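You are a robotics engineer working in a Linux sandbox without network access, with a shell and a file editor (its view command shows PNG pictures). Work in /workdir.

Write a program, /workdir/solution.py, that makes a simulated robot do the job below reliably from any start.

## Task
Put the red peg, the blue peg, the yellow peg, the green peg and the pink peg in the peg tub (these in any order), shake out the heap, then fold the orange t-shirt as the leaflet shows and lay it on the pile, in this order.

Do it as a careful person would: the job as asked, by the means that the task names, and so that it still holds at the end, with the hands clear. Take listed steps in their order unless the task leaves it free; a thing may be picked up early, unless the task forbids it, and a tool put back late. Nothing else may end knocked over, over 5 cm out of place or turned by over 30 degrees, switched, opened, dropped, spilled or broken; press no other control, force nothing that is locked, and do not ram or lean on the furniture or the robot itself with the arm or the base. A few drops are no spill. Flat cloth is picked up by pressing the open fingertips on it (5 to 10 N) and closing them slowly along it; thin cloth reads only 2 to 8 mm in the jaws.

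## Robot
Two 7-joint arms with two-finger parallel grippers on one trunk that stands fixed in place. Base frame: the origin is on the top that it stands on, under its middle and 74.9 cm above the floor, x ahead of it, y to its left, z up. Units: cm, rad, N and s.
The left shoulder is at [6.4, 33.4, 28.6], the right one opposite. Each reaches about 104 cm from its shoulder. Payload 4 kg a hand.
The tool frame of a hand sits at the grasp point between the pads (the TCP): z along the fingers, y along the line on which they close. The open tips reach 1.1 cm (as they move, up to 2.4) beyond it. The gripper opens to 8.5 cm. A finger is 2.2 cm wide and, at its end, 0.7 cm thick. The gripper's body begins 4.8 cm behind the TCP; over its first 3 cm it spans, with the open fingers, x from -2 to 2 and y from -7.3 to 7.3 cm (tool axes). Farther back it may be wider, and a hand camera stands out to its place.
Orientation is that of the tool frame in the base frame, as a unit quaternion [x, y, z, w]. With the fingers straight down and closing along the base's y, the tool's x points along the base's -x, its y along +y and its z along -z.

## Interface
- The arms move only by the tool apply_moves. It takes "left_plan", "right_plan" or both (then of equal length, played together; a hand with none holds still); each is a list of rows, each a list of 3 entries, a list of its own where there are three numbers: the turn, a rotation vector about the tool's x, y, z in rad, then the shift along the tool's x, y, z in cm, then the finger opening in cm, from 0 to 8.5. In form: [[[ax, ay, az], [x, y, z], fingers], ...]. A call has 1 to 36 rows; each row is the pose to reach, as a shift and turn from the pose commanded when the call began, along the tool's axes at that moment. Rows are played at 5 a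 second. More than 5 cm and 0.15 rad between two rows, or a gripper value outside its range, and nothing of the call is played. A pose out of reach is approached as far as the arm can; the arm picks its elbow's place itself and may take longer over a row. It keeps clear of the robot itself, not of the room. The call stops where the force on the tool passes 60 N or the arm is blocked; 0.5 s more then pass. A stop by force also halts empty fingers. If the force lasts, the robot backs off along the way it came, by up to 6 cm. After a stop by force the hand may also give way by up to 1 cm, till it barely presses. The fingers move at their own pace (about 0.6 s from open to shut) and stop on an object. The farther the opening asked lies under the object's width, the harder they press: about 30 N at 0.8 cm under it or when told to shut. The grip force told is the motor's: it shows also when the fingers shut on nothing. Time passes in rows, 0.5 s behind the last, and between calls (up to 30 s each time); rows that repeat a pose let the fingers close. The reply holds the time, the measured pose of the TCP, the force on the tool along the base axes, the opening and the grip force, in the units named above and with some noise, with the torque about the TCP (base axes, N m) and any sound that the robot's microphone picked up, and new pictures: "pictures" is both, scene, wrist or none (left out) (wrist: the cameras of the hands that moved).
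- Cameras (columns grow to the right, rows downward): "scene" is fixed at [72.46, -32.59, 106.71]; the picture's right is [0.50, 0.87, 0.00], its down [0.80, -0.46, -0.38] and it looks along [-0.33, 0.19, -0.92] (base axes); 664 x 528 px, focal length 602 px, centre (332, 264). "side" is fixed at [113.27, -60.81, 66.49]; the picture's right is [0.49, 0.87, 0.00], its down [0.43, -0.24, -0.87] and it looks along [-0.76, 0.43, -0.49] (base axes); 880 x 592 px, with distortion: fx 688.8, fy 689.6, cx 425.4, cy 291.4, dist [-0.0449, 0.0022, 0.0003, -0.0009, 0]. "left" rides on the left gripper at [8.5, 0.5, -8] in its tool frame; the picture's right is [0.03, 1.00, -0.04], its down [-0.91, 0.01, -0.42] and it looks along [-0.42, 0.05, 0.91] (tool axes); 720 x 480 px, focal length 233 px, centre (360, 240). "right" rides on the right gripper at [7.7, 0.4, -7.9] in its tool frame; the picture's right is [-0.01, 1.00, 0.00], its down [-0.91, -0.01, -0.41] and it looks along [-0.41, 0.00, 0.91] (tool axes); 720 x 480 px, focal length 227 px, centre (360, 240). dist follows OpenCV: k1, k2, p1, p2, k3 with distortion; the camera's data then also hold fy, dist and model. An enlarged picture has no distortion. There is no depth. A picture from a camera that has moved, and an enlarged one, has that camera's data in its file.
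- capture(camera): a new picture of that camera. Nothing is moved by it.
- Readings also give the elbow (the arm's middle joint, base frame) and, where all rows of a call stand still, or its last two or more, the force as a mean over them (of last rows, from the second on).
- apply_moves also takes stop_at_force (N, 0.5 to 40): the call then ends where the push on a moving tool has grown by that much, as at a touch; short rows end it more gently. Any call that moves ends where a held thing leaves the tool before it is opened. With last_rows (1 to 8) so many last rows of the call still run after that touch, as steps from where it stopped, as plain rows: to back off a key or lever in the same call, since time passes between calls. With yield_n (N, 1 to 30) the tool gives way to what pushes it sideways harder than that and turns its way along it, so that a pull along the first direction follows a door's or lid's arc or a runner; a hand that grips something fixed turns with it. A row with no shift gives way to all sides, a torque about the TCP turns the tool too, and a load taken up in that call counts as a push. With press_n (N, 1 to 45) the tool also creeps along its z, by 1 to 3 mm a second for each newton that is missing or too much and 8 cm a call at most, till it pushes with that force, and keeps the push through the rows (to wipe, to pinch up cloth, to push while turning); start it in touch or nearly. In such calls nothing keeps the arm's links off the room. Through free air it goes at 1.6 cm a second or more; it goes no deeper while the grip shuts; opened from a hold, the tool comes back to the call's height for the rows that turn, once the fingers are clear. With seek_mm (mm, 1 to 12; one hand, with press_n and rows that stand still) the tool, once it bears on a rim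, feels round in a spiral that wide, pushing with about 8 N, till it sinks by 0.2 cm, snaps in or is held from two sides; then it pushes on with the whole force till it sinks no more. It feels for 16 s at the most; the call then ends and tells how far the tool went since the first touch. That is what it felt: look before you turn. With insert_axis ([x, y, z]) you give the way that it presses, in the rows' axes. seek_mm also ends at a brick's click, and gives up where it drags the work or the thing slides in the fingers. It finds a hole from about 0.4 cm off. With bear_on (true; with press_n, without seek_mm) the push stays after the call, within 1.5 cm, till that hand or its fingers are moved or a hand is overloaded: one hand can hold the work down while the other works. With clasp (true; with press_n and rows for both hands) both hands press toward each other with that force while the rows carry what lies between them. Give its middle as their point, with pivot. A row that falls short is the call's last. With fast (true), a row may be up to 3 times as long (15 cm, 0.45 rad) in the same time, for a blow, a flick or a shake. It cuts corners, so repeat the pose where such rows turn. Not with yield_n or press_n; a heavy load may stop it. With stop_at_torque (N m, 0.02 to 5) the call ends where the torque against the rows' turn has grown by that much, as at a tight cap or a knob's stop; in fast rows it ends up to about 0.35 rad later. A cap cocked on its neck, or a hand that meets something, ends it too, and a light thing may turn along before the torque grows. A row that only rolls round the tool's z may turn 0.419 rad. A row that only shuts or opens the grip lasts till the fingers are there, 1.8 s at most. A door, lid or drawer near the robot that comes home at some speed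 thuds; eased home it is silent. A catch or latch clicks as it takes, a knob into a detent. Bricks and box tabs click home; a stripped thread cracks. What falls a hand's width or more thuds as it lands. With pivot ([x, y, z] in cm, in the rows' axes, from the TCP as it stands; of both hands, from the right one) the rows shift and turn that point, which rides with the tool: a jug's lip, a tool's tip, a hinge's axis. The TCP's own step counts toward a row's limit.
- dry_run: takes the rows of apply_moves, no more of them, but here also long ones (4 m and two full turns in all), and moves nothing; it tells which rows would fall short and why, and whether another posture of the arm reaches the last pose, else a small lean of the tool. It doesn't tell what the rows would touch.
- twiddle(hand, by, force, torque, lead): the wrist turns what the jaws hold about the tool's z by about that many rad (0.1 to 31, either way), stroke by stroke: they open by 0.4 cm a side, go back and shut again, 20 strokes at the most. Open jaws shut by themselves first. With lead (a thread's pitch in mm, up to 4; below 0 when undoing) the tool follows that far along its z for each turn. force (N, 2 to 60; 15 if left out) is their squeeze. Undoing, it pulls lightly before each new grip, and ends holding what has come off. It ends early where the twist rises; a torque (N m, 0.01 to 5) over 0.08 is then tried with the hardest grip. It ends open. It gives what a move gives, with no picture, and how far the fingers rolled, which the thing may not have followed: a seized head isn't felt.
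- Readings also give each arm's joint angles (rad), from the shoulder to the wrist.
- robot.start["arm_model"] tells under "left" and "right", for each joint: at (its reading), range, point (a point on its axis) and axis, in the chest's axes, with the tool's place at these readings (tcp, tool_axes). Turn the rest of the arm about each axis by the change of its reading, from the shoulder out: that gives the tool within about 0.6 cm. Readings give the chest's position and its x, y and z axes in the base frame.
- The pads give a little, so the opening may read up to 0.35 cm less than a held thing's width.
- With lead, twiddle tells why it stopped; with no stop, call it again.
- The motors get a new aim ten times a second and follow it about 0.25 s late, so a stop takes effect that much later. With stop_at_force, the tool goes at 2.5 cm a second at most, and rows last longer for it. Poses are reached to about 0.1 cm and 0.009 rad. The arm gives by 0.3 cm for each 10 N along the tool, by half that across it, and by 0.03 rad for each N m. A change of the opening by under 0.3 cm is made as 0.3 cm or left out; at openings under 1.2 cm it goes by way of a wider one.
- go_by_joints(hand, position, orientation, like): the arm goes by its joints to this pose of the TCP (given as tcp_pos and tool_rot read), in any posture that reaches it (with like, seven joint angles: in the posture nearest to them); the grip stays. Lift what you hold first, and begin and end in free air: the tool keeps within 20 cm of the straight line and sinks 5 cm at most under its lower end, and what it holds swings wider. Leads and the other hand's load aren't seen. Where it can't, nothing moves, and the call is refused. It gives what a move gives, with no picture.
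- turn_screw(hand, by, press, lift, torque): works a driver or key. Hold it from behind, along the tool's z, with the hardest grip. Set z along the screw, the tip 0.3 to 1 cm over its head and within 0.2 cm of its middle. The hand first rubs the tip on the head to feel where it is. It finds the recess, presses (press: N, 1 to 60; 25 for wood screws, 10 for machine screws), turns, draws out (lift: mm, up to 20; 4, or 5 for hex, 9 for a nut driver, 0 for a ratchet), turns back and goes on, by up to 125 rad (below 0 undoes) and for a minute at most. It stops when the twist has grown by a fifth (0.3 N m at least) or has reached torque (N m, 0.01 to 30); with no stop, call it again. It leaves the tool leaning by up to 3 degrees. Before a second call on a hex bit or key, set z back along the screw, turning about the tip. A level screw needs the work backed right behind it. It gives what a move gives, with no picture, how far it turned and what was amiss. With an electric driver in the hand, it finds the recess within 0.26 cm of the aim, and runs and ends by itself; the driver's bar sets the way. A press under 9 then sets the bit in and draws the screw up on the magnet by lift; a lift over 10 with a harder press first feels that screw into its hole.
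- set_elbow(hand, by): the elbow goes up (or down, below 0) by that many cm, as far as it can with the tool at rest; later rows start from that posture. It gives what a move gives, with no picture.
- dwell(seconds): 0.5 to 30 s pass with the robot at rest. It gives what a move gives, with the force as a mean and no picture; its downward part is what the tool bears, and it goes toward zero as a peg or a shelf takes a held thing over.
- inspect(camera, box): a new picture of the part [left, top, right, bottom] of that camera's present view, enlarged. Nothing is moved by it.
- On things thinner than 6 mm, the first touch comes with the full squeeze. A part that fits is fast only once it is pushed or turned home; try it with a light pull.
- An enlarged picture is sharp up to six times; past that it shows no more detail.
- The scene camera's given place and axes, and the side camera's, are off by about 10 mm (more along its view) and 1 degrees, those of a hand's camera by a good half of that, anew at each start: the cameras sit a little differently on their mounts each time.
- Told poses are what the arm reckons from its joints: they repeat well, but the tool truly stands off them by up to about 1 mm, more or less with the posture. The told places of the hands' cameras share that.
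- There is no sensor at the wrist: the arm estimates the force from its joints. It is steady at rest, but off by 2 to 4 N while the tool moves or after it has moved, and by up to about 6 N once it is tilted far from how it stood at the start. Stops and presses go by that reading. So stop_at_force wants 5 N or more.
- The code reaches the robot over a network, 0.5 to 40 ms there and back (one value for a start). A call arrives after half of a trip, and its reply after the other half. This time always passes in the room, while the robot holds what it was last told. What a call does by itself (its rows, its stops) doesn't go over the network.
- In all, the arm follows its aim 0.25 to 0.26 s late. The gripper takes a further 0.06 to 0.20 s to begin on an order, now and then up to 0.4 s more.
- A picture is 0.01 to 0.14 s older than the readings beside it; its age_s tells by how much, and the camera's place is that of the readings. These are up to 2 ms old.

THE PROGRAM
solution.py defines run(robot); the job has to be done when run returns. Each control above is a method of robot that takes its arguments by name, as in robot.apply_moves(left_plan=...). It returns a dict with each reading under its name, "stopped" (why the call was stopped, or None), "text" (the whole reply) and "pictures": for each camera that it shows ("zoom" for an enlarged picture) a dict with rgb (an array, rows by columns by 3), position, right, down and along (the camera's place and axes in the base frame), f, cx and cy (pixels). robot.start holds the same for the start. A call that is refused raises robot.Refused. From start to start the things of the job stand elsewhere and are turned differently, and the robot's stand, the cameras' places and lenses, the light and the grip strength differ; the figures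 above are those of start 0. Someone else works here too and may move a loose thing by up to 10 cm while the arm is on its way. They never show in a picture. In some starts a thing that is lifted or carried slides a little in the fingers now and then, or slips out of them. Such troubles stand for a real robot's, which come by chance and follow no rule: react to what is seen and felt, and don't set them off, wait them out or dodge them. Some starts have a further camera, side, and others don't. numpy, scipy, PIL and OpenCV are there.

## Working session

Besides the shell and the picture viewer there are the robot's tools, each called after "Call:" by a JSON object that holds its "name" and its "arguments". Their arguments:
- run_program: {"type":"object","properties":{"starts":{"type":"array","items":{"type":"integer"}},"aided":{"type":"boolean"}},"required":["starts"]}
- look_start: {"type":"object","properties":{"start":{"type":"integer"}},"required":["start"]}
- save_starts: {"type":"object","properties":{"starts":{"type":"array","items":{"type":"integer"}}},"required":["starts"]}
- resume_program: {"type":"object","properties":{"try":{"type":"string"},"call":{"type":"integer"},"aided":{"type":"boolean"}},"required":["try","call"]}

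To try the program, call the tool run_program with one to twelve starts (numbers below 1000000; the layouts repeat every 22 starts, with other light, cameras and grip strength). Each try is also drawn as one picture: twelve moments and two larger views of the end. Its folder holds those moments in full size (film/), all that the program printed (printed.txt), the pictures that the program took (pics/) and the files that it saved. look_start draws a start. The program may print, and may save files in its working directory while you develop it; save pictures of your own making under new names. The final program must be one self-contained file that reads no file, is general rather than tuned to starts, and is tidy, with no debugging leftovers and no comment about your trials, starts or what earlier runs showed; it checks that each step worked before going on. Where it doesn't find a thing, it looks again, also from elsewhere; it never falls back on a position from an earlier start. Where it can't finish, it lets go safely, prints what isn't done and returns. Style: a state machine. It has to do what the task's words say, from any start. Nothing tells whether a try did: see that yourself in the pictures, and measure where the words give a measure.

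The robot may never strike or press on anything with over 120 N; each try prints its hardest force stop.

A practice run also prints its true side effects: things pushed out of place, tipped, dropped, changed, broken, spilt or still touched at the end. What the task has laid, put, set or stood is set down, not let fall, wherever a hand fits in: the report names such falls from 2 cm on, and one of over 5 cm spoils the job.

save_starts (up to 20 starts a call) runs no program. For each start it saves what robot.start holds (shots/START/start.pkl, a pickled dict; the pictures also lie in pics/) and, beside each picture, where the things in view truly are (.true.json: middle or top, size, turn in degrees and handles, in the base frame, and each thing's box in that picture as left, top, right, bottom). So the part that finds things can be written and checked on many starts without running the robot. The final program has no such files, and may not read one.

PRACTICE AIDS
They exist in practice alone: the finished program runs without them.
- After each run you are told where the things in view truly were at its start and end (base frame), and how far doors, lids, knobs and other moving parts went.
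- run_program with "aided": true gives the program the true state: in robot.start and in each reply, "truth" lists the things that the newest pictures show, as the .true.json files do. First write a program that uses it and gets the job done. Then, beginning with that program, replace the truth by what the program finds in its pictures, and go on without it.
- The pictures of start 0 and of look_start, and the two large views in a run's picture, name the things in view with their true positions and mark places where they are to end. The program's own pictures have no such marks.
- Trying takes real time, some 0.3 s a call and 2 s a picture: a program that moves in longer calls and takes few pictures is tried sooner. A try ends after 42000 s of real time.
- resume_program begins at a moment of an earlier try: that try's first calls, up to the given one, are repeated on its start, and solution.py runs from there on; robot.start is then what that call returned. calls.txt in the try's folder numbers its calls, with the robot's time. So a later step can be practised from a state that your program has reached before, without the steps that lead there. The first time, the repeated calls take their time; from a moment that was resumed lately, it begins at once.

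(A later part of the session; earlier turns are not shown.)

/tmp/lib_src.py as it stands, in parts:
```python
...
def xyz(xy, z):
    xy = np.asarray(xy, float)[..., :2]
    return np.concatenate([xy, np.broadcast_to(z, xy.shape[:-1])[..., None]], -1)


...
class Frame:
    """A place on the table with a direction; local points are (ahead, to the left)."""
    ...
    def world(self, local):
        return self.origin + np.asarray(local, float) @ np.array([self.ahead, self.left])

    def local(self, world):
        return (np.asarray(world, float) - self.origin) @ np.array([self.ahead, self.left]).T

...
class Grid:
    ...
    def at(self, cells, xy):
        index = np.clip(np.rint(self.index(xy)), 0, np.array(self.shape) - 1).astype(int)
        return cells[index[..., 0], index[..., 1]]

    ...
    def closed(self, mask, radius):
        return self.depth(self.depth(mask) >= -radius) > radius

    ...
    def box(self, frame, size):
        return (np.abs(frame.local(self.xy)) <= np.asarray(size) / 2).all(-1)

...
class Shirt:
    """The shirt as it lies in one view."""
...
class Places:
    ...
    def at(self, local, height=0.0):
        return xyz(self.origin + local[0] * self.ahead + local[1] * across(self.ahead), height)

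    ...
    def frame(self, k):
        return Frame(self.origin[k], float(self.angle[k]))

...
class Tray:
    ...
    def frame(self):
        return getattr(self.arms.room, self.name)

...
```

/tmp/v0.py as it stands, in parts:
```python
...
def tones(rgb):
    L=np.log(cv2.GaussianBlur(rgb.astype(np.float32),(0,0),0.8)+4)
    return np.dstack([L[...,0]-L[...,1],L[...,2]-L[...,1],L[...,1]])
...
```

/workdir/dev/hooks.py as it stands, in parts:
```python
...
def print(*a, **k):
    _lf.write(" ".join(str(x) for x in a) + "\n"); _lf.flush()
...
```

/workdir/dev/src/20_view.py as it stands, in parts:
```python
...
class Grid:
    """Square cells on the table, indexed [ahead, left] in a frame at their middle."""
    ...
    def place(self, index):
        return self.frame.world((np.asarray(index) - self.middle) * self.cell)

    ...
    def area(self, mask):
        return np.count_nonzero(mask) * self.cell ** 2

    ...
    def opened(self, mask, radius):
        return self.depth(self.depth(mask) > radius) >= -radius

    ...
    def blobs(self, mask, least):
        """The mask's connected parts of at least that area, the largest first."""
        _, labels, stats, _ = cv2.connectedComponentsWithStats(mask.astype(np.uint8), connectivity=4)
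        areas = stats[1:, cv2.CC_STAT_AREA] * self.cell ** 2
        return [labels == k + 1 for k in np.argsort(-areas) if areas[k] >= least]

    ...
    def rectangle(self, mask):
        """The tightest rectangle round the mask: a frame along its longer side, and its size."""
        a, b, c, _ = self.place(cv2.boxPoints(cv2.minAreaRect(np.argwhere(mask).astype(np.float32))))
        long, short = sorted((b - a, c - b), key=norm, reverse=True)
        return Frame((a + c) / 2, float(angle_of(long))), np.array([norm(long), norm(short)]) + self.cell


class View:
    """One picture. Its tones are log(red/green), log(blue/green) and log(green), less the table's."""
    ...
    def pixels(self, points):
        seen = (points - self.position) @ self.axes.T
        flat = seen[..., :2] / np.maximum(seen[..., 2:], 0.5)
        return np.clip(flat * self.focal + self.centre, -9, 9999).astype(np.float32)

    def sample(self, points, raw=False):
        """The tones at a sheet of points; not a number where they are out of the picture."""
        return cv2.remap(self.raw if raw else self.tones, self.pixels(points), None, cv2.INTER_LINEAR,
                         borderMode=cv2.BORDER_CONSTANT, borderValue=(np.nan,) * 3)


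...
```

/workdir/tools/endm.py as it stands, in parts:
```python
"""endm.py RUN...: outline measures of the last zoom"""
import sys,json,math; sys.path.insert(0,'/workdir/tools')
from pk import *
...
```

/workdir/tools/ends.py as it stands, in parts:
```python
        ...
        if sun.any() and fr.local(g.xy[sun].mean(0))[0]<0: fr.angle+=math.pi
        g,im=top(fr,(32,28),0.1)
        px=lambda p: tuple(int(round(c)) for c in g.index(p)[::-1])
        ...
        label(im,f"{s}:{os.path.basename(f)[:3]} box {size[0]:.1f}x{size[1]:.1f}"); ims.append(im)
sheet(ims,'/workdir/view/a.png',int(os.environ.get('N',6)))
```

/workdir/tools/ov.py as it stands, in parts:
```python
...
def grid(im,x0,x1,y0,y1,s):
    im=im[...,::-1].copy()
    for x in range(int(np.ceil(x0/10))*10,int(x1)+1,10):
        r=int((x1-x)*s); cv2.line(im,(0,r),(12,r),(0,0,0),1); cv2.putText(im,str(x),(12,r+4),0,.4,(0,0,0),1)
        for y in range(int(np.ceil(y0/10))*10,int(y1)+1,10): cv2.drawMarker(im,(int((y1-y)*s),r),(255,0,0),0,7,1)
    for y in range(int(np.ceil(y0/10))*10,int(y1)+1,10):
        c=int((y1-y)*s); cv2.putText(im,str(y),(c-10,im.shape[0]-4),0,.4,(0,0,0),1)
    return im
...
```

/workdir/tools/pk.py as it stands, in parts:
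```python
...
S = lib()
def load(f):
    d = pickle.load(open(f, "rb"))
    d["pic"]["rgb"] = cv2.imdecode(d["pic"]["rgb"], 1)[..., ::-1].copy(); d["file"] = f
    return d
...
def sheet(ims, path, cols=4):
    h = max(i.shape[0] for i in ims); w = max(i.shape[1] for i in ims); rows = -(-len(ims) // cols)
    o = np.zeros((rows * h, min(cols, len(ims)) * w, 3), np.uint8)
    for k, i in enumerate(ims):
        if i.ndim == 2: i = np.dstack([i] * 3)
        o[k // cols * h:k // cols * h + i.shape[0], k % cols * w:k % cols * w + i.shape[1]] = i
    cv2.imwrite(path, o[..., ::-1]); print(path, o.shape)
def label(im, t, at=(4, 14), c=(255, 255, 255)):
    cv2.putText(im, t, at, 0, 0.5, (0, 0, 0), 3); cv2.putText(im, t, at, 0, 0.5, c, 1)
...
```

Call:
{"name": "run_program", "arguments": {"starts": [242,243,244,245,247,250,256,259,261,262]}}

```text
start 242: the program ran to its end; ended at 650 s after 334 calls; force stops 0; side effects: none; picture: runs/058_start242/film.png
truly, at the start (base frame, cm): red peg middle [23.7, -23.7, 0.6], turned 100.0 degrees; peg tub inside top [27.8, -11.7, 0.4], turned 6.0 degrees; blue peg middle [15.6, -24.2, -0.3], turned -77.0 degrees; yellow peg middle [34.5, -22.8, 0.6], turned 97.0 degrees; green peg middle [16.5, -35.7, -0.3], turned 150.0 degrees; pink peg middle [33.1, -36.8, 0.6], turned 125.0 degrees; orange t-shirt middle [62.1, -2.2, 2.3], its own corners (two of the hem, then the upper outer ends) [[66.6, -8.8, -0.7], [62.1, -3.0, -0.7], [68.0, 7.1, -0.8], [58.3, -10.8, -0.8]], the middle of its top edge [59.8, 6.2, -0.4], 21% lying open; peg tub middle [27.8, -11.7, 1.8], turned 6.0 degrees; peg board middle [28.9, -21.6, -0.4], turned 6.0 degrees; folding leaflet middle [51.6, 24.7, 12.4], turned 7.0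 degrees
truly, at the end (base frame, cm): red peg middle [24.6, -12.1, 1.0], turned 96.0 degrees; peg tub inside top [27.8, -11.7, 0.4], turned 6.0 degrees; blue peg middle [27.9, -11.7, 1.0], turned -84.0 degrees; yellow peg middle [31.6, -11.4, 1.0], turned 91.0 degrees; green peg middle [29.6, -11.3, 1.0], turned 100.0 degrees; pink peg middle [26.5, -12.1, 2.2], turned 97.0 degrees; orange t-shirt middle [96.0, -10.8, 5.7], its own corners (two of the hem, then the upper outer ends) [[91.9, -5.6, 4.8], [100.0, -1.5, 4.7], [100.1, -7.6, 6.4], [89.5, -11.4, 6.3]], the middle of its top edge [91.8, -0.1, 4.4], 27% lying open; folding leaflet middle [51.6, 24.7, 12.4], turned 7.0 degrees
lay_by_shoulders: the cloth left the fingers
lay_by_hem: the fingers closed on nothing

start 243: the program ran to its end; ended at 592 s after 291 calls; force stops 0; side effects: none; picture: runs/058_start243/film.png
truly, at the start (base frame, cm): red peg middle [28.8, -25.5, 0.5], turned -38.0 degrees; peg tub inside top [17.0, -11.9, 1.2], turned 92.0 degrees; blue peg middle [28.2, -11.6, 1.4], turned 180.0 degrees; yellow peg middle [28.6, -6.1, 1.4], turned -177.0 degrees; green peg middle [41.6, -24.9, 0.5], turned -125.0 degrees; pink peg middle [41.7, -8.0, 1.4], turned -109.0 degrees; orange t-shirt middle [5.4, 15.9, 3.1], its own corners (two of the hem, then the upper outer ends) [[13.3, 16.8, 0.0], [6.1, 15.6, 0.0], [0.0, 25.5, 0.0], [11.3, 8.5, 0.0]], the middle of its top edge [-3.0, 17.7, 0.4], 20% lying open; peg board middle [27.0, -11.6, 0.4], turned 92.0 degrees; peg tub middle [17.0, -11.9, 2.6], turned 92.0 degrees
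truly, at the end (base frame, cm): red peg middle [17.3, -11.3, 1.8], turned 3.0 degrees; peg tub inside top [17.4, -11.5, 1.2], turned 91.0 degrees; blue peg middle [17.2, -8.0, 1.8], turned -179.0 degrees; yellow peg middle [17.4, -14.9, 1.8], turned -176.0 degrees; green peg middle [17.4, -13.2, 1.8], turned -180.0 degrees; pink peg middle [17.0, -9.8, 1.8], turned -177.0 degrees; orange t-shirt middle [27.3, 51.4, 6.3], its own corners (two of the hem, then the upper outer ends) [[19.9, 46.6, 5.8], [19.1, 52.6, 6.0], [21.9, 58.4, 6.4], [20.3, 51.1, 7.1]], the middle of its top edge [16.2, 50.6, 5.1], 28% lying open; folded cream t-shirt middle [26.0, 50.5, 3.9], turned 101.0 degrees; folded blue t-shirt middle [25.8, 51.0, 1.8], turned 99.0 degrees; pile board middle [26.1, 51.0, 0.4], turned 100.0 degrees

start 244: the program ran to its end; ended at 936 s after 474 calls; force stops 0; side effects: none; picture: runs/058_start244/film.png
truly, at the start (base frame, cm): red peg middle [21.2, -16.1, 1.2], turned 96.0 degrees; peg tub inside top [26.3, -4.5, 1.0], turned 2.0 degrees; blue peg middle [26.6, -15.7, 1.2], turned 90.0 degrees; yellow peg middle [12.3, -22.4, 0.3], turned -63.0 degrees; green peg middle [23.3, -25.8, 1.2], turned 86.0 degrees; pink peg middle [29.2, -30.4, 1.2], turned -139.0 degrees; orange t-shirt middle [53.8, 4.0, 2.9], its own corners (two of the hem, then the upper outer ends) [[56.1, -3.6, -0.2], [53.6, 3.3, -0.2], [62.3, 11.1, -0.2], [47.6, -3.1, -0.2]], the middle of its top edge [54.1, 12.7, 0.2], 21% lying open; folding leaflet middle [42.3, 27.5, 13.0], turned 6.0 degrees; peg tub middle [26.3, -4.5, 2.4], turned 2.0 degrees; peg board middle [26.5, -14.5, 0.2], turned 2.0 degrees; folded cream t-shirt middle [85.3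, -12.8, 3.7], turned -24.0 degrees; folded blue t-shirt middle [85.5, -13.5, 1.6], turned -27.0 degrees; pile board middle [85.7, -13.1, 0.2], turned -25.0 degrees
truly, at the end (base frame, cm): red peg middle [29.6, -4.4, 1.6], turned 90.0 degrees; peg tub inside top [26.3, -4.5, 1.0], turned 2.0 degrees; blue peg middle [22.5, -4.9, 1.6], turned 94.0 degrees; yellow peg middle [23.9, -4.4, 1.8], turned -88.0 degrees; green peg middle [25.7, -4.6, 1.6], turned 94.0 degrees; pink peg middle [27.1, -3.9, 1.8], turned -89.0 degrees; orange t-shirt middle [84.6, -15.1, 6.3], its own corners (two of the hem, then the upper outer ends) [[84.0, -5.1, 5.5], [91.9, -10.8, 5.8], [88.8, -11.8, 6.9], [81.7, -9.1, 6.1]], the middle of its top edge [90.7, -5.6, 4.9], 27% lying open; folding leaflet middle [42.3, 27.5, 13.0], turned 6.0 degrees

start 245: the program ran to its end; ended at 464 s after 247 calls; force stops 0; side effects: none; picture: runs/058_start245/film.png
truly, at the start (base frame, cm): red peg middle [23.1, -24.8, 0.9], turned 99.0 degrees; peg tub inside top [27.5, -12.9, 0.7], turned 5.0 degrees; blue peg middle [15.6, -30.9, 0.0], turned 156.0 degrees; yellow peg middle [33.9, -24.2, 0.9], turned 96.0 degrees; green peg middle [25.7, -34.3, 0.9], turned 89.0 degrees; pink peg middle [18.1, -38.7, 0.2], turned 62.0 degrees; orange t-shirt middle [59.0, -1.0, 2.6], its own corners (two of the hem, then the upper outer ends) [[59.5, -9.0, -0.4], [58.6, -1.7, -0.4], [68.8, 4.0, -0.5], [51.3, -6.6, -0.5]], the middle of its top edge [61.2, 7.4, -0.1], 21% lying open; peg tub middle [27.5, -12.9, 2.1], turned 5.0 degrees; folding leaflet middle [59.0, 23.2, 12.7], turned 0.0 degrees; peg board middle [28.4, -22.8, -0.1], turned 5.0 degrees
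truly, at the end (base frame, cm): red peg middle [24.1, -13.7, 1.3], turned 95.0 degrees; peg tub inside top [27.5, -12.9, 0.7], turned 5.0 degrees; blue peg middle [26.1, -13.4, 1.5], turned 96.0 degrees; yellow peg middle [31.2, -13.0, 1.3], turned 96.0 degrees; green peg middle [27.5, -13.2, 1.3], turned 94.0 degrees; pink peg middle [29.1, -13.9, 1.5], turned 95.0 degrees; orange t-shirt middle [94.1, -14.0, 5.8], its own corners (two of the hem, then the upper outer ends) [[87.9, -7.6, 4.9], [96.4, -3.2, 4.9], [100.2, -5.1, 6.4], [88.5, -14.9, 5.6]], the middle of its top edge [88.6, -3.3, 4.6], 28% lying open; folding leaflet middle [59.0, 23.2, 12.7], turned 0.0 degrees

start 247: the program ran to its end; ended at 482 s after 248 calls; force stops 0; side effects: none; picture: runs/058_start247/film.png
truly, at the start (base frame, cm): red peg middle [22.6, -22.3, 1.4], turned 100.0 degrees; peg tub inside top [26.7, -10.3, 1.2], turned 6.0 degrees; blue peg middle [15.4, -22.2, 0.5], turned 114.0 degrees; yellow peg middle [33.4, -21.4, 1.4], turned 97.0 degrees; green peg middle [20.4, -36.3, 1.2], turned -26.0 degrees; pink peg middle [32.4, -30.8, 1.4], turned 103.0 degrees; orange t-shirt middle [56.9, 0.5, 3.0], its own corners (two of the hem, then the upper outer ends) [[58.6, -7.3, 0.0], [56.6, -0.3, 0.0], [65.8, 6.9, 0.0], [50.1, -6.2, 0.0]], the middle of its top edge [57.7, 9.1, 0.4], 21% lying open; peg tub middle [26.7, -10.3, 2.6], turned 6.0 degrees; folding leaflet middle [61.1, 25.6, 13.1], turned 1.0 degrees; peg board middle [27.8, -20.2, 0.3], turned 6.0 degrees
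truly, at the end (base frame, cm): red peg middle [22.9, -10.8, 1.8], turned 97.0 degrees; peg tub inside top [26.7, -10.3, 1.2], turned 6.0 degrees; blue peg middle [26.9, -10.4, 1.8], turned 97.0 degrees; yellow peg middle [30.2, -10.0, 1.8], turned 93.0 degrees; green peg middle [28.5, -11.1, 1.9], turned -85.0 degrees; pink peg middle [25.0, -10.4, 2.1], turned 97.0 degrees; orange t-shirt middle [91.3, -10.7, 6.5], its own corners (two of the hem, then the upper outer ends) [[91.4, -3.0, 5.6], [98.9, -4.2, 5.8], [91.4, -3.9, 7.2], [86.2, -7.5, 7.3]], the middle of its top edge [94.7, -0.3, 5.1], 27% lying open; folding leaflet middle [61.1, 25.6, 13.1], turned 1.0 degrees

start 250: the program ran to its end; ended at 452 s after 236 calls; force stops 0; side effects: none; picture: runs/058_start250/film.png
truly, at the start (base frame, cm): red peg middle [23.0, -15.8, 1.5], turned 100.0 degrees; peg tub inside top [27.1, -3.7, 1.3], turned 6.0 degrees; blue peg middle [16.7, -19.8, 0.6], turned -81.0 degrees; yellow peg middle [33.8, -14.9, 1.5], turned 97.0 degrees; green peg middle [32.3, -28.1, 1.5], turned 32.0 degrees; pink peg middle [17.2, -29.5, 0.6], turned -76.0 degrees; orange t-shirt middle [64.5, 9.2, 3.1], its own corners (two of the hem, then the upper outer ends) [[66.7, 1.6, 0.1], [64.3, 8.5, 0.1], [73.1, 16.2, 0.1], [58.2, 2.2, 0.1]], the middle of its top edge [64.9, 17.9, 0.5], 21% lying open; folding leaflet middle [51.0, 32.4, 13.2], turned 0.0 degrees; peg board middle [28.2, -13.7, 0.4], turned 6.0 degrees; peg tub middle [27.1, -3.7, 2.7], turned 6.0 degrees
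truly, at the end (base frame, cm): red peg middle [23.6, -4.1, 1.9], turned 96.0 degrees; peg tub inside top [27.1, -3.7, 1.3], turned 6.0 degrees; blue peg middle [27.0, -3.9, 1.9], turned -86.0 degrees; yellow peg middle [30.7, -3.3, 1.9], turned 100.0 degrees; green peg middle [25.3, -3.8, 1.9], turned 92.0 degrees; pink peg middle [28.8, -3.7, 1.9], turned -78.0 degrees; orange t-shirt middle [92.7, -8.8, 6.4], its own corners (two of the hem, then the upper outer ends) [[87.2, -5.3, 6.2], [92.9, 0.7, 5.5], [95.7, 1.5, 5.9], [85.9, -10.9, 6.2]], the middle of its top edge [85.7, 1.1, 5.2], 28% lying open; folding leaflet middle [51.0, 32.4, 13.2], turned 0.0 degrees

start 256: the program ran to its end; ended at 596 s after 296 calls; force stops 0; side effects: none; picture: runs/058_start256/film.png
truly, at the start (base frame, cm): red peg middle [28.3, -26.7, 1.0], turned -177.0 degrees; peg tub inside top [16.9, -21.2, 0.8], turned 89.0 degrees; blue peg middle [28.1, -21.3, 1.0], turned 177.0 degrees; yellow peg middle [28.7, -15.9, 1.0], turned -180.0 degrees; green peg middle [40.9, -32.4, 0.6], turned -117.0 degrees; pink peg middle [24.2, -35.0, 0.1], turned -87.0 degrees; orange t-shirt middle [10.0, 15.5, 2.7], its own corners (two of the hem, then the upper outer ends) [[17.8, 16.6, -0.4], [10.7, 15.2, -0.4], [4.3, 25.0, -0.4], [16.0, 8.3, -0.4]], the middle of its top edge [1.4, 17.1, 0.0], 21% lying open
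truly, at the end (base frame, cm): red peg middle [17.1, -24.7, 1.4], turned -179.0 degrees; peg tub inside top [17.1, -21.2, 0.8], turned 90.0 degrees; blue peg middle [17.1, -18.0, 1.4], turned 179.0 degrees; yellow peg middle [17.0, -21.8, 1.4], turned 178.0 degrees; green peg middle [17.1, -23.1, 2.6], turned 177.0 degrees; pink peg middle [17.0, -20.2, 1.6], turned 177.0 degrees; orange t-shirt middle [31.6, 40.5, 6.1], its own corners (two of the hem, then the upper outer ends) [[27.5, 32.0, 4.8], [25.6, 43.1, 4.7], [25.6, 41.2, 5.2], [31.0, 33.5, 6.6]], the middle of its top edge [20.8, 34.6, 4.7], 29% lying open; folded cream t-shirt middle [30.1, 40.2, 3.5], turned 116.0 degrees; folded blue t-shirt middle [29.9, 41.4, 1.4], turned 114.0 degrees; pile board middle [30.0, 40.7, 0.0], turned 115.0 degrees

start 259: the program ran to its end; ended at 516 s after 261 calls; force stops 0; side effects: none; picture: runs/058_start259/film.png
truly, at the start (base frame, cm): red peg middle [17.6, -30.3, 0.5], turned 8.0 degrees; peg tub inside top [19.4, -16.7, 1.2], turned 86.0 degrees; blue peg middle [30.6, -17.4, 1.4], turned 174.0 degrees; yellow peg middle [31.5, -12.1, 1.4], turned 177.0 degrees; green peg middle [46.7, -25.5, 0.7], turned -118.0 degrees; pink peg middle [43.1, -13.9, 1.4], turned -83.0 degrees; orange t-shirt middle [14.9, 16.5, 3.1], its own corners (two of the hem, then the upper outer ends) [[22.7, 18.0, 0.1], [15.6, 16.2, 0.1], [8.7, 25.6, 0.0], [21.4, 9.6, 0.0]], the middle of its top edge [6.3, 17.6, 0.4], 21% lying open; peg board middle [29.4, -17.3, 0.4], turned 86.0 degrees; peg tub middle [19.4, -16.7, 2.6], turned 86.0 degrees
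truly, at the end (base frame, cm): red peg middle [19.9, -14.2, 2.0], turned 0.0 degrees; peg tub inside top [19.4, -16.1, 1.2], turned 85.0 degrees; blue peg middle [19.3, -19.7, 1.8], turned 172.0 degrees; yellow peg middle [20.0, -12.7, 1.8], turned 175.0 degrees; green peg middle [19.6, -17.9, 2.0], turned 174.0 degrees; pink peg middle [19.8, -16.2, 1.8], turned -7.0 degrees; orange t-shirt middle [38.8, 45.6, 6.6], its own corners (two of the hem, then the upper outer ends) [[31.6, 40.2, 5.5], [30.1, 47.3, 5.8], [35.6, 49.2, 6.5], [37.1, 38.5, 7.3]], the middle of its top edge [27.8, 42.8, 5.2], 26% lying open; folded cream t-shirt middle [37.5, 45.5, 3.9], turned 101.0 degrees; folded blue t-shirt middle [37.3, 45.7, 1.8], turned 99.0 degrees; pile board middle [37.5, 46.0, 0.4], turned 100.0 degrees

start 261: the program ran to its end; ended at 1078 s after 517 calls; force stops 0; side effects: none; picture: runs/058_start261/film.png
truly, at the start (base frame, cm): red peg middle [27.7, -31.4, -0.1], turned 29.0 degrees; peg tub inside top [19.2, -18.0, 0.6], turned 89.0 degrees; blue peg middle [30.4, -18.3, 0.8], turned 177.0 degrees; yellow peg middle [31.1, -12.9, 0.8], turned 180.0 degrees; green peg middle [43.2, -26.7, 0.8], turned -85.0 degrees; pink peg middle [40.3, -15.1, 0.8], turned -174.0 degrees; orange t-shirt middle [13.1, 16.2, 2.5], its own corners (two of the hem, then the upper outer ends) [[20.7, 18.4, -0.5], [13.9, 16.0, -0.5], [6.1, 24.7, -0.6], [20.2, 9.9, -0.6]], the middle of its top edge [4.5, 16.5, -0.2], 20% lying open; peg board middle [29.2, -18.2, -0.2], turned 89.0 degrees
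truly, at the end (base frame, cm): red peg middle [20.5, -17.8, 1.2], turned -1.0 degrees; peg tub inside top [20.5, -17.9, 0.6], turned 88.0 degrees; blue peg middle [20.7, -14.1, 1.2], turned 177.0 degrees; yellow peg middle [20.6, -21.4, 1.2], turned -179.0 degrees; green peg middle [20.6, -19.5, 1.2], turned 179.0 degrees; pink peg middle [20.6, -16.2, 1.2], turned -180.0 degrees; orange t-shirt middle [31.9, 46.5, 5.8], its own corners (two of the hem, then the upper outer ends) [[26.0, 40.3, 4.5], [25.0, 46.3, 5.2], [24.2, 52.4, 5.9], [31.7, 39.2, 6.6]], the middle of its top edge [20.5, 43.6, 4.6], 28% lying open; folded cream t-shirt middle [30.6, 46.9, 3.3], turned 105.0 degrees; folded blue t-shirt middle [30.4, 47.2, 1.2], turned 102.0 degrees; pile board middle [30.6, 47.4, -0.2], turned 104.0 degrees

start 262: the program ran to its end; ended at 1439 s after 663 calls; force stops 0; side effects: none; picture: runs/058_start262/film.png
truly, at the start (base frame, cm): red peg middle [23.6, -16.3, 0.7], turned 177.0 degrees; peg tub inside top [12.8, -9.6, 0.5], turned 83.0 degrees; blue peg middle [24.0, -10.9, 0.7], turned 171.0 degrees; yellow peg middle [25.2, -5.6, 0.7], turned 174.0 degrees; green peg middle [35.2, -25.9, -0.2], turned -60.0 degrees; pink peg middle [36.7, -9.6, 0.7], turned 91.0 degrees; orange t-shirt middle [30.9, 19.6, 2.1], its own corners (two of the hem, then the upper outer ends) [[38.4, 20.2, 0.0], [34.6, 20.8, -0.6], [28.4, 30.7, -0.7], [37.5, 17.4, -0.7]], the middle of its top edge [24.6, 22.5, -0.7], 19% lying open; peg board middle [22.8, -10.7, -0.3], turned 83.0 degrees
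truly, at the end (base frame, cm): red peg middle [13.9, -5.7, 1.1], turned 174.0 degrees; peg tub inside top [13.6, -9.3, 0.5], turned 82.0 degrees; blue peg middle [13.3, -12.7, 1.1], turned 173.0 degrees; yellow peg middle [13.5, -9.2, 1.1], turned 172.0 degrees; green peg middle [14.2, -7.5, 1.1], turned -6.0 degrees; pink peg middle [13.7, -11.1, 1.1], turned -7.0 degrees; orange t-shirt middle [30.3, 53.2, 5.6], its own corners (two of the hem, then the upper outer ends) [[23.4, 47.5, 4.7], [21.7, 54.1, 5.6], [26.2, 60.0, 5.6], [28.4, 49.5, 5.4]], the middle of its top edge [19.4, 52.0, 4.4], 26% lying open; folded cream t-shirt middle [28.2, 52.8, 3.2], turned 98.0 degrees; folded blue t-shirt middle [28.0, 53.1, 1.1], turned 96.0 degrees; pile board middle [28.3, 53.3, -0.3], turned 97.0 degrees
make_room: a move fell short
check_packet: go_by_joints was refused: it found no way there; nothing moved
```

```bash
cd /workdir && cmp solution.py bak/final46.py && echo same; python3 tools/endm.py 58; sed -e 's/top(fr,(32,28),0.1)/top(fr,(30,26),0.07)/' -e "s#view/a.png#view/b.png#" tools/ends.py > /tmp/ends2.py && N=5 python3 /tmp/ends2.py 58; grep -H . runs/058_start*/printed.txt
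```

```text
same
242 size [23.1 17.4] out 0.8 collar 0.2 fill 0.84 at [77.7  0.1] 27 eye [4. 6.] 45
243 size [22.5 18.3] out 0.4 collar -1.4 fill 0.89 at [32.2 32.7] 9 eye [0. 1.] 46
244 size [22.9 17.6] out 0.5 collar -1.0 fill 0.90 at [62.2  3.6] 272 eye [1. 0.] 46
245 size [23.4 18. ] out 0.7 collar 1.5 fill 0.86 at [73.3 -9.1] 23 eye [1. 0.] 45
247 size [21.9 18.2] out 0.9 collar 1.2 fill 0.85 at [77.8 -6.5] 358 eye [-3.  8.] 46
250 size [24. 18.] out 0.6 collar 0.8 fill 0.85 at [74.1  3.2] 300 eye [-5.  7.] 46
256 size [23.7 18.7] out 0.3 collar 0.1 fill 0.91 at [33.7 46.8] 90 eye [ 0. -0.] 45
259 size [22.4 16.7] out 0.5 collar -0.3 fill 0.91 at [38. 45.] 107 eye [-0. -1.] 46
261 size [22.9 17.6] out 0.4 collar -0.6 fill 0.90 at [36.5 43.5] 88 eye [-0. -0.] 45
262 size [22.7 17.1] out 0.5 collar -1.1 fill 0.89 at [32.6 48.8] 100 eye [ 1. -1.] 45
/workdir/view/b.png (858, 1855, 3)
runs/058_start242/printed.txt:lay_by_shoulders: the cloth left the fingers
runs/058_start242/printed.txt:lay_by_hem: the fingers closed on nothing
runs/058_start262/printed.txt:make_room: a move fell short
runs/058_start262/printed.txt:check_packet: go_by_joints was refused: it found no way there; nothing moved
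```

View /workdir/view/b.png

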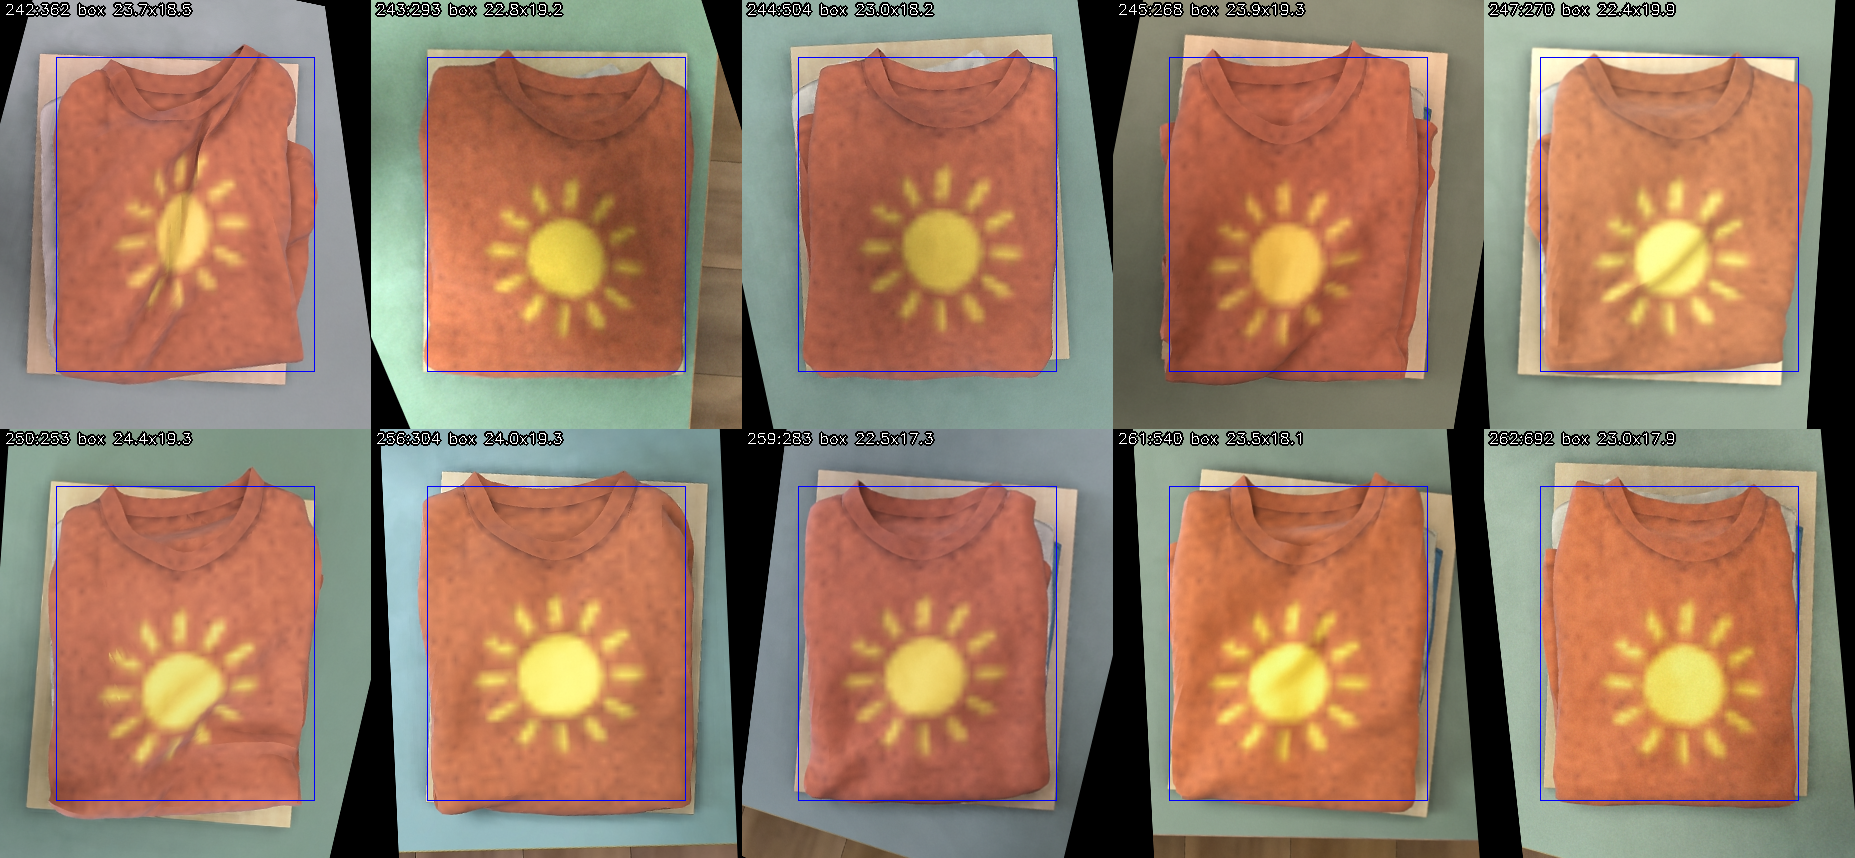

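```bash
cd /workdir && sed -n 1,148p dev/src/20_view.py | grep -n "def \|class " ; sed -n '/def sample/,/^$/p' dev/src/20_view.py; sed -n '/^class Grid/,$p' dev/src/20_view.py | head -70
cat > /tmp/cr0.py <<'E'
import sys,json,math; sys.path.insert(0,'/workdir/tools')
from pk import *
from multiprocessing import Pool
def one(f):
    p=json.load(open(f[:-4]+'.json')); p['rgb']=cv2.imread(f)[...,::-1].copy(); v=S.View(p,'left'); z=5.8
    h,w=v.rgb.shape[:2]; ray=np.r_[(np.array([w/2,h/2])-v.centre)/v.focal,1]@v.axes
    c=(v.position+ray*(z-v.position[2])/ray[2])[:2]
    g=S.Grid(S.Frame(c,0.),(44,44),0.125); im=cv2.remap(v.rgb,v.pixels(S.xyz(g.xy,z)),None,cv2.INTER_LINEAR)
    t=np.log(cv2.GaussianBlur(im.astype(np.float32),(0,0),1)+4); red=t[...,0]-t[...,1]
    o=g.opened(red>0.62*np.percentile(red,90),0.3); m=g.blobs(S.ndimage.binary_fill_holes(o),50)
    if not m: return
    m=m[0]; fr,size=g.rectangle(m)
    if not(20<size.max()<26.5 and 16<size.min()<22): return
    sh=S.Shirt.__new__(S.Shirt); sh.grid=g; sh.mask=m; sh.tones=v.sample(S.xyz(g.xy,z))
    redder,bluer,lighter=cv2.split(sh.tones-np.nanmedian(sh.tones[m&o],0)); sh.sun=m&(redder<-0.15)&(bluer<-0.12)&(lighter>0.2)
    if g.area(sh.sun)<14 or g.area(m)<0.81*size.prod(): return
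    sh.points=g.xy[m]; sh.centre=sh.points.mean(0); sh.area=g.area(m)
    sh.outline=g.place(cv2.findContours(m.astype(np.uint8),cv2.RETR_EXTERNAL,cv2.CHAIN_APPROX_NONE)[0][0][:,0,::-1])
    if fr.local(g.xy[sh.sun].mean(0))[0]>0: fr.angle+=math.pi
    r,sz=sh.rectangle(fr.angle)
    return dict(name=f.split('start')[1].replace('/pics/',':')[:-9],c=c,mask=m,sun=sh.sun,tones=sh.tones,im=im,fr=(r.origin,r.angle),size=sz)
F=sorted(sum((glob.glob(f'/workdir/runs/{r:03d}_start*/pics/*_zoom.png') for r in (48,49,50,52,55,56,58)),[]))
cv2.setNumThreads(1)
with Pool(4) as P: D=[d for d in P.map(one,F,20) if d]
pickle.dump(D,open('/tmp/cr.pkl','wb')); print(len(F),len(D))
E
time python3 -W ignore /tmp/cr0.py
```

```text
3:class Grid:
6:    def __init__(self, frame, size, cell):
12:    def place(self, index):
15:    def index(self, xy):
18:    def at(self, cells, xy):
22:    def area(self, mask):
25:    def depth(self, mask):
30:    def opened(self, mask, radius):
33:    def closed(self, mask, radius):
36:    def blobs(self, mask, least):
42:    def hull(self, points):
47:    def box(self, frame, size):
50:    def rectangle(self, mask):
57:class View:
60:    def __init__(self, picture, hand):
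74:    def balanced(self, guess):
88:    def balanced_like(self, other, corners):
93:    def corrected(self, errors):
100:    def marks(self):
106:    def pixels(self, points):
111:    def sample(self, points, raw=False):
120:def is_table(tones):
124:def is_pale(tones):
128:def is_lit(tones):
132:def hue_and_strength(tones):
137:def redness(tones):
143:def orange_cells(grid, red):
    def sample(self, points, raw=False):
        """The tones at a sheet of points; not a number where they are out of the picture."""
        return cv2.remap(self.raw if raw else self.tones, self.pixels(points), None, cv2.INTER_LINEAR,
                         borderMode=cv2.BORDER_CONSTANT, borderValue=(np.nan,) * 3)

class Grid:
    """Square cells on the table, indexed [ahead, left] in a frame at their middle."""

    def __init__(self, frame, size, cell):
        self.frame, self.cell = frame, cell
        self.shape = tuple(int(round(s / cell)) for s in size)
        self.middle = (np.array(self.shape) - 1) / 2
        self.xy = self.place(np.stack(np.indices(self.shape), -1))

    def place(self, index):
        return self.frame.world((np.asarray(index) - self.middle) * self.cell)

    def index(self, xy):
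        return self.frame.local(np.asarray(xy)[..., :2]) / self.cell + self.middle

    def at(self, cells, xy):
        index = np.clip(np.rint(self.index(xy)), 0, np.array(self.shape) - 1).astype(int)
        return cells[index[..., 0], index[..., 1]]

    def area(self, mask):
        return np.count_nonzero(mask) * self.cell ** 2

    def depth(self, mask):
        """How far each cell lies inside the mask; below zero outside it."""
        inner, outer = (cv2.distanceTransform(m.astype(np.uint8), cv2.DIST_L2, 5) for m in (mask, ~mask))
        return (np.minimum(inner, 1e4) - np.minimum(outer, 1e4)) * self.cell

    def opened(self, mask, radius):
        return self.depth(self.depth(mask) > radius) >= -radius

    def closed(self, mask, radius):
        return self.depth(self.depth(mask) >= -radius) > radius

    def blobs(self, mask, least):
        """The mask's connected parts of at least that area, the largest first."""
        _, labels, stats, _ = cv2.connectedComponentsWithStats(mask.astype(np.uint8), connectivity=4)
        areas = stats[1:, cv2.CC_STAT_AREA] * self.cell ** 2
        return [labels == k + 1 for k in np.argsort(-areas) if areas[k] >= least]

    def hull(self, points):
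        """The cells that lie between these points."""
        hull = cv2.convexHull(np.rint(self.index(points)[:, ::-1]).astype(np.int32))
        return cv2.fillConvexPoly(np.zeros(self.shape, np.uint8), hull, 1) > 0

    def box(self, frame, size):
        return (np.abs(frame.local(self.xy)) <= np.asarray(size) / 2).all(-1)

    def rectangle(self, mask):
        """The tightest rectangle round the mask: a frame along its longer side, and its size."""
        a, b, c, _ = self.place(cv2.boxPoints(cv2.minAreaRect(np.argwhere(mask).astype(np.float32))))
        long, short = sorted((b - a, c - b), key=norm, reverse=True)
        return Frame((a + c) / 2, float(angle_of(long))), np.array([norm(long), norm(short)]) + self.cell


class View:
    """One picture. Its tones are log(red/green), log(blue/green) and log(green), less the table's."""

    def __init__(self, picture, hand):
        self.hand = hand
        self.rgb = np.ascontiguousarray(picture["rgb"], np.uint8)
        self.position = np.asarray(picture["position"], float)
        self.axes = np.array([picture["right"], picture["down"], picture["along"]], float)
        self.told = self.position, self.axes
        self.focal = float(picture["f"])
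        self.centre = np.array([picture["cx"], picture["cy"]]) - 0.5
        red, green, blue = cv2.split(cv2.log(cv2.GaussianBlur(self.rgb.astype(np.float32), (0, 0), 0.7) + 4))
        self.tones = self.raw = cv2.merge([red - green, blue - green, green])
        self.tint = np.zeros(3, np.float32)
        self.red_clipped = red > math.log(254)
        self.burnt_out = self.red_clipped & (np.minimum(green, blue) > math.log(240))
1319 173
real	0m33.884s
user	0m59.565s
sys	0m4.143s
```

```bash
cd /workdir && cat > /tmp/cr1.py <<'E'
import sys,json,math; sys.path.insert(0,'/workdir/tools')
from pk import *
from scipy import ndimage
def creased(self, frame, size):
    chest = S.Grid(S.Frame(frame.world((-2.7, 0)), frame.angle), size - (8.4, 4.5), 0.125)
    redder, _, light = cv2.split(np.nan_to_num(self.grid.at(self.tones, chest.xy)))
    plain = (redder > np.median(redder) - 0.08).astype(np.float32)
    near, around = (ndimage.gaussian_filter(light * plain, blur) / (ndimage.gaussian_filter(plain, blur) + 1e-6) for blur in (2, 12))
    return np.percentile((around - near)[plain > 0], 99)
R=[]
for d in pickle.load(open('/tmp/cr.pkl','rb')):
    sh=S.Shirt.__new__(S.Shirt); sh.grid=S.Grid(S.Frame(d['c'],0.),(44,44),0.125); sh.tones=d['tones']; fr=S.Frame(*d['fr'])
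    k=creased(sh,fr,d['size']); im=np.ascontiguousarray(sh.grid.at(d['im'],S.Grid(S.Frame(fr.origin,fr.angle+math.pi),(25,21),0.125).xy)); label(im,f"{d['name']} {k:.3f}"); R.append((k,d['name'],im))
R.sort(key=lambda r:-r[0]); print(np.percentile([r[0] for r in R],[10,25,50,75,90]).round(3))
last={}
for k,n,_ in R:
    s,p=n.split(':')
    if int(s)>=224 and p>last.get(s,('',))[0]: last[s]=(p,round(float(k),3))
print(sorted(last.items()))
sheet([r[2] for r in R[:44]+R[44:110:3]],'/workdir/view/a.png',11)
E
python3 -W ignore /tmp/cr1.py
```

```text
[0.063 0.076 0.092 0.124 0.172]
[('224', ('265', 0.167)), ('226', ('389', 0.172)), ('227', ('305', 0.074)), ('228', ('572', 0.079)), ('229', ('296', 0.132)), ('230', ('262', 0.061)), ('231', ('516', 0.134)), ('232', ('249', 0.102)), ('233', ('262', 0.109)), ('234', ('648', 0.089)), ('235', ('286', 0.137)), ('237', ('277', 0.085)), ('238', ('729', 0.059)), ('239', ('696', 0.089)), ('240', ('625', 0.062)), ('241', ('290', 0.108)), ('242', ('362', 0.167)), ('243', ('293', 0.07)), ('244', ('504', 0.074)), ('245', ('268', 0.144)), ('247', ('270', 0.095)), ('250', ('253', 0.13)), ('256', ('304', 0.073)), ('259', ('283', 0.123)), ('261', ('540', 0.111)), ('262', ('692', 0.073))]
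/workdir/view/a.png (1200, 1848, 3)
```

View /workdir/view/a.png

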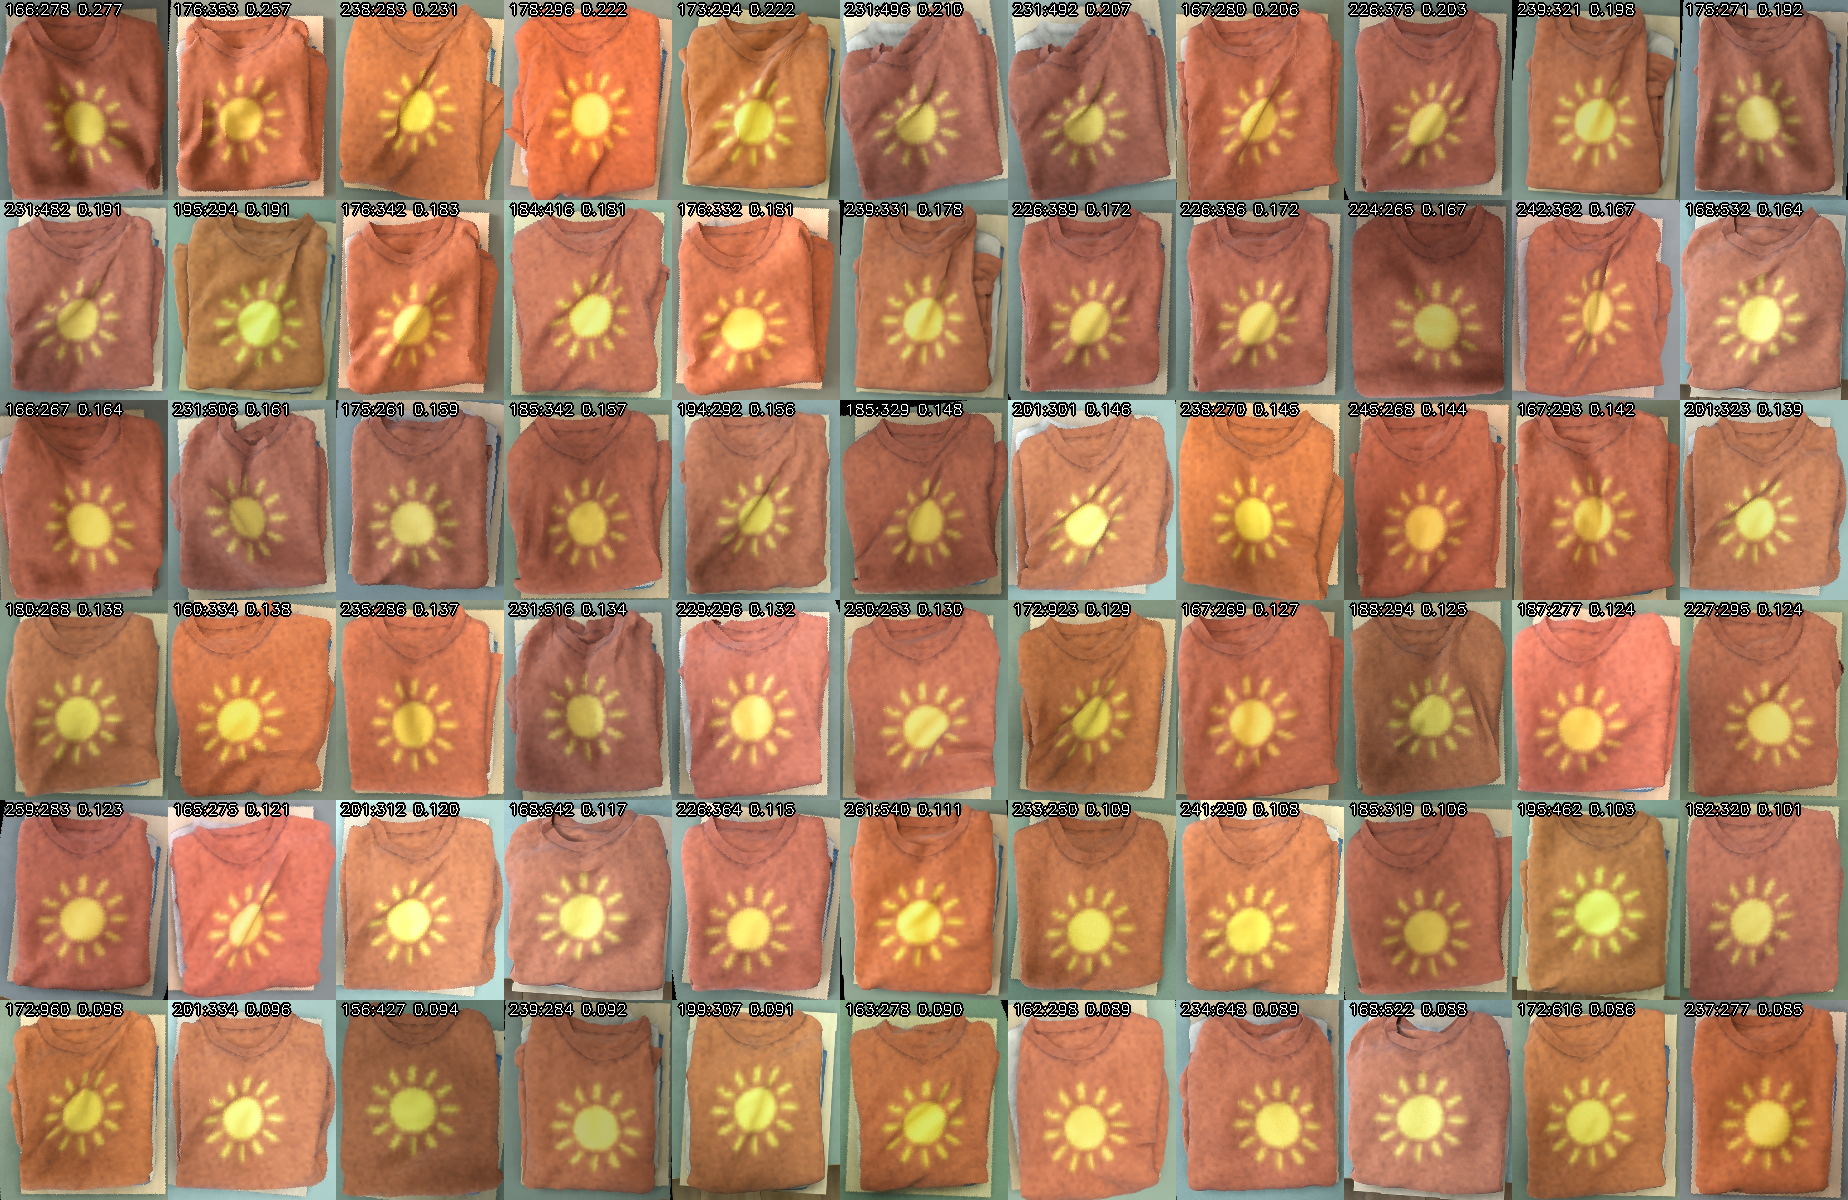

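```bash
cd /workdir && cat > /tmp/cr1.py <<'E'
import sys,json,math; sys.path.insert(0,'/workdir/tools')
from pk import *
from scipy import ndimage
def groove(self, frame, size):
    chest, deepest = self.grid.box(S.Frame(frame.world((-2.4, 0)), frame.angle), size - (7.8, 5.0)), 0.0
    redder, _, light = cv2.split(self.tones - np.nanmedian(self.tones[chest], 0))
    slope = np.nanmedian(light[self.sun] / redder[self.sun])
    shade = np.nan_to_num(light - slope * np.minimum(redder, 0))
    for angle in np.radians(np.arange(0, 180, 12)):
        xy = S.Grid(S.Frame(frame.origin, angle), (26, 26), 0.125).xy
        lines = ndimage.uniform_filter(ndimage.median_filter(self.grid.at(shade, xy), (33, 1)), (5, 2))
        inside = ndimage.minimum_filter(self.grid.at(chest, xy), (25, 1))[:, 6:-6]
        deepest = max(deepest, (np.minimum(lines[:, :-12], lines[:, 12:]) - lines[:, 6:-6])[inside].max(initial=0))
    return deepest
def roundness(self):
    disc = self.grid.blobs(self.grid.opened(self.grid.closed(self.sun, 0.25), 0.8), 1)
    if not disc: return 0,0
    w = 4*np.sqrt(np.linalg.eigvalsh(np.cov(self.grid.xy[disc[0]].T)))
    return w[0]/w[1], w[0]
R=[]
for d in pickle.load(open('/tmp/cr.pkl','rb')):
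    sh=S.Shirt.__new__(S.Shirt); sh.grid=S.Grid(S.Frame(d['c'],0.),(44,44),0.125); sh.tones=d['tones']; sh.sun=d['sun']; fr=S.Frame(*d['fr'])
    k=groove(sh,fr,d['size']); q,w=roundness(sh); im=np.ascontiguousarray(sh.grid.at(d['im'],S.Grid(S.Frame(fr.origin,fr.angle+math.pi),(25,21),0.125).xy)); label(im,f"{d['name']} {k:.2f} {q:.2f}"); R.append((k,q,d['name'],im))
for i in (0,1): print(np.percentile([r[i] for r in R],[10,25,50,75,90]).round(3))
last={}
for k,q,n,_ in R:
    s,p=n.split(':')
    if int(s)>=224 and p>last.get(s,('',))[0]: last[s]=(p,round(float(k),2),round(float(q),2))
print([(s,*v[1:]) for s,v in sorted(last.items())])
sheet([r[3] for r in sorted(R,key=lambda r:-r[0])[:22]+sorted(R,key=lambda r:r[1])[:44]],'/workdir/view/a.png',11)
E
time python3 -W ignore /tmp/cr1.py
```

```text
[0.078 0.098 0.123 0.174 0.254]
[0.776 0.871 0.92  0.954 0.973]
[('224', 0.15, 0.96), ('226', 0.25, 0.78), ('227', 0.1, 0.87), ('228', 0.11, 0.98), ('229', 0.14, 0.91), ('230', 0.09, 0.97), ('231', 0.16, 0.9), ('232', 0.1, 0.96), ('233', 0.11, 0.96), ('234', 0.06, 0.95), ('235', 0.18, 0.96), ('237', 0.1, 0.95), ('238', 0.1, 0.0), ('239', 0.12, 0.96), ('240', 0.08, 0.96), ('241', 0.17, 0.93), ('242', 0.28, 0.73), ('243', 0.12, 0.91), ('244', 0.08, 0.93), ('245', 0.22, 0.88), ('247', 0.13, 0.94), ('250', 0.18, 0.83), ('256', 0.09, 0.94), ('259', 0.14, 0.92), ('261', 0.1, 0.91), ('262', 0.1, 0.98)]
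/workdir/view/a.png (1200, 1848, 3)
real	0m57.948s
user	0m57.586s
sys	0m0.633s
```

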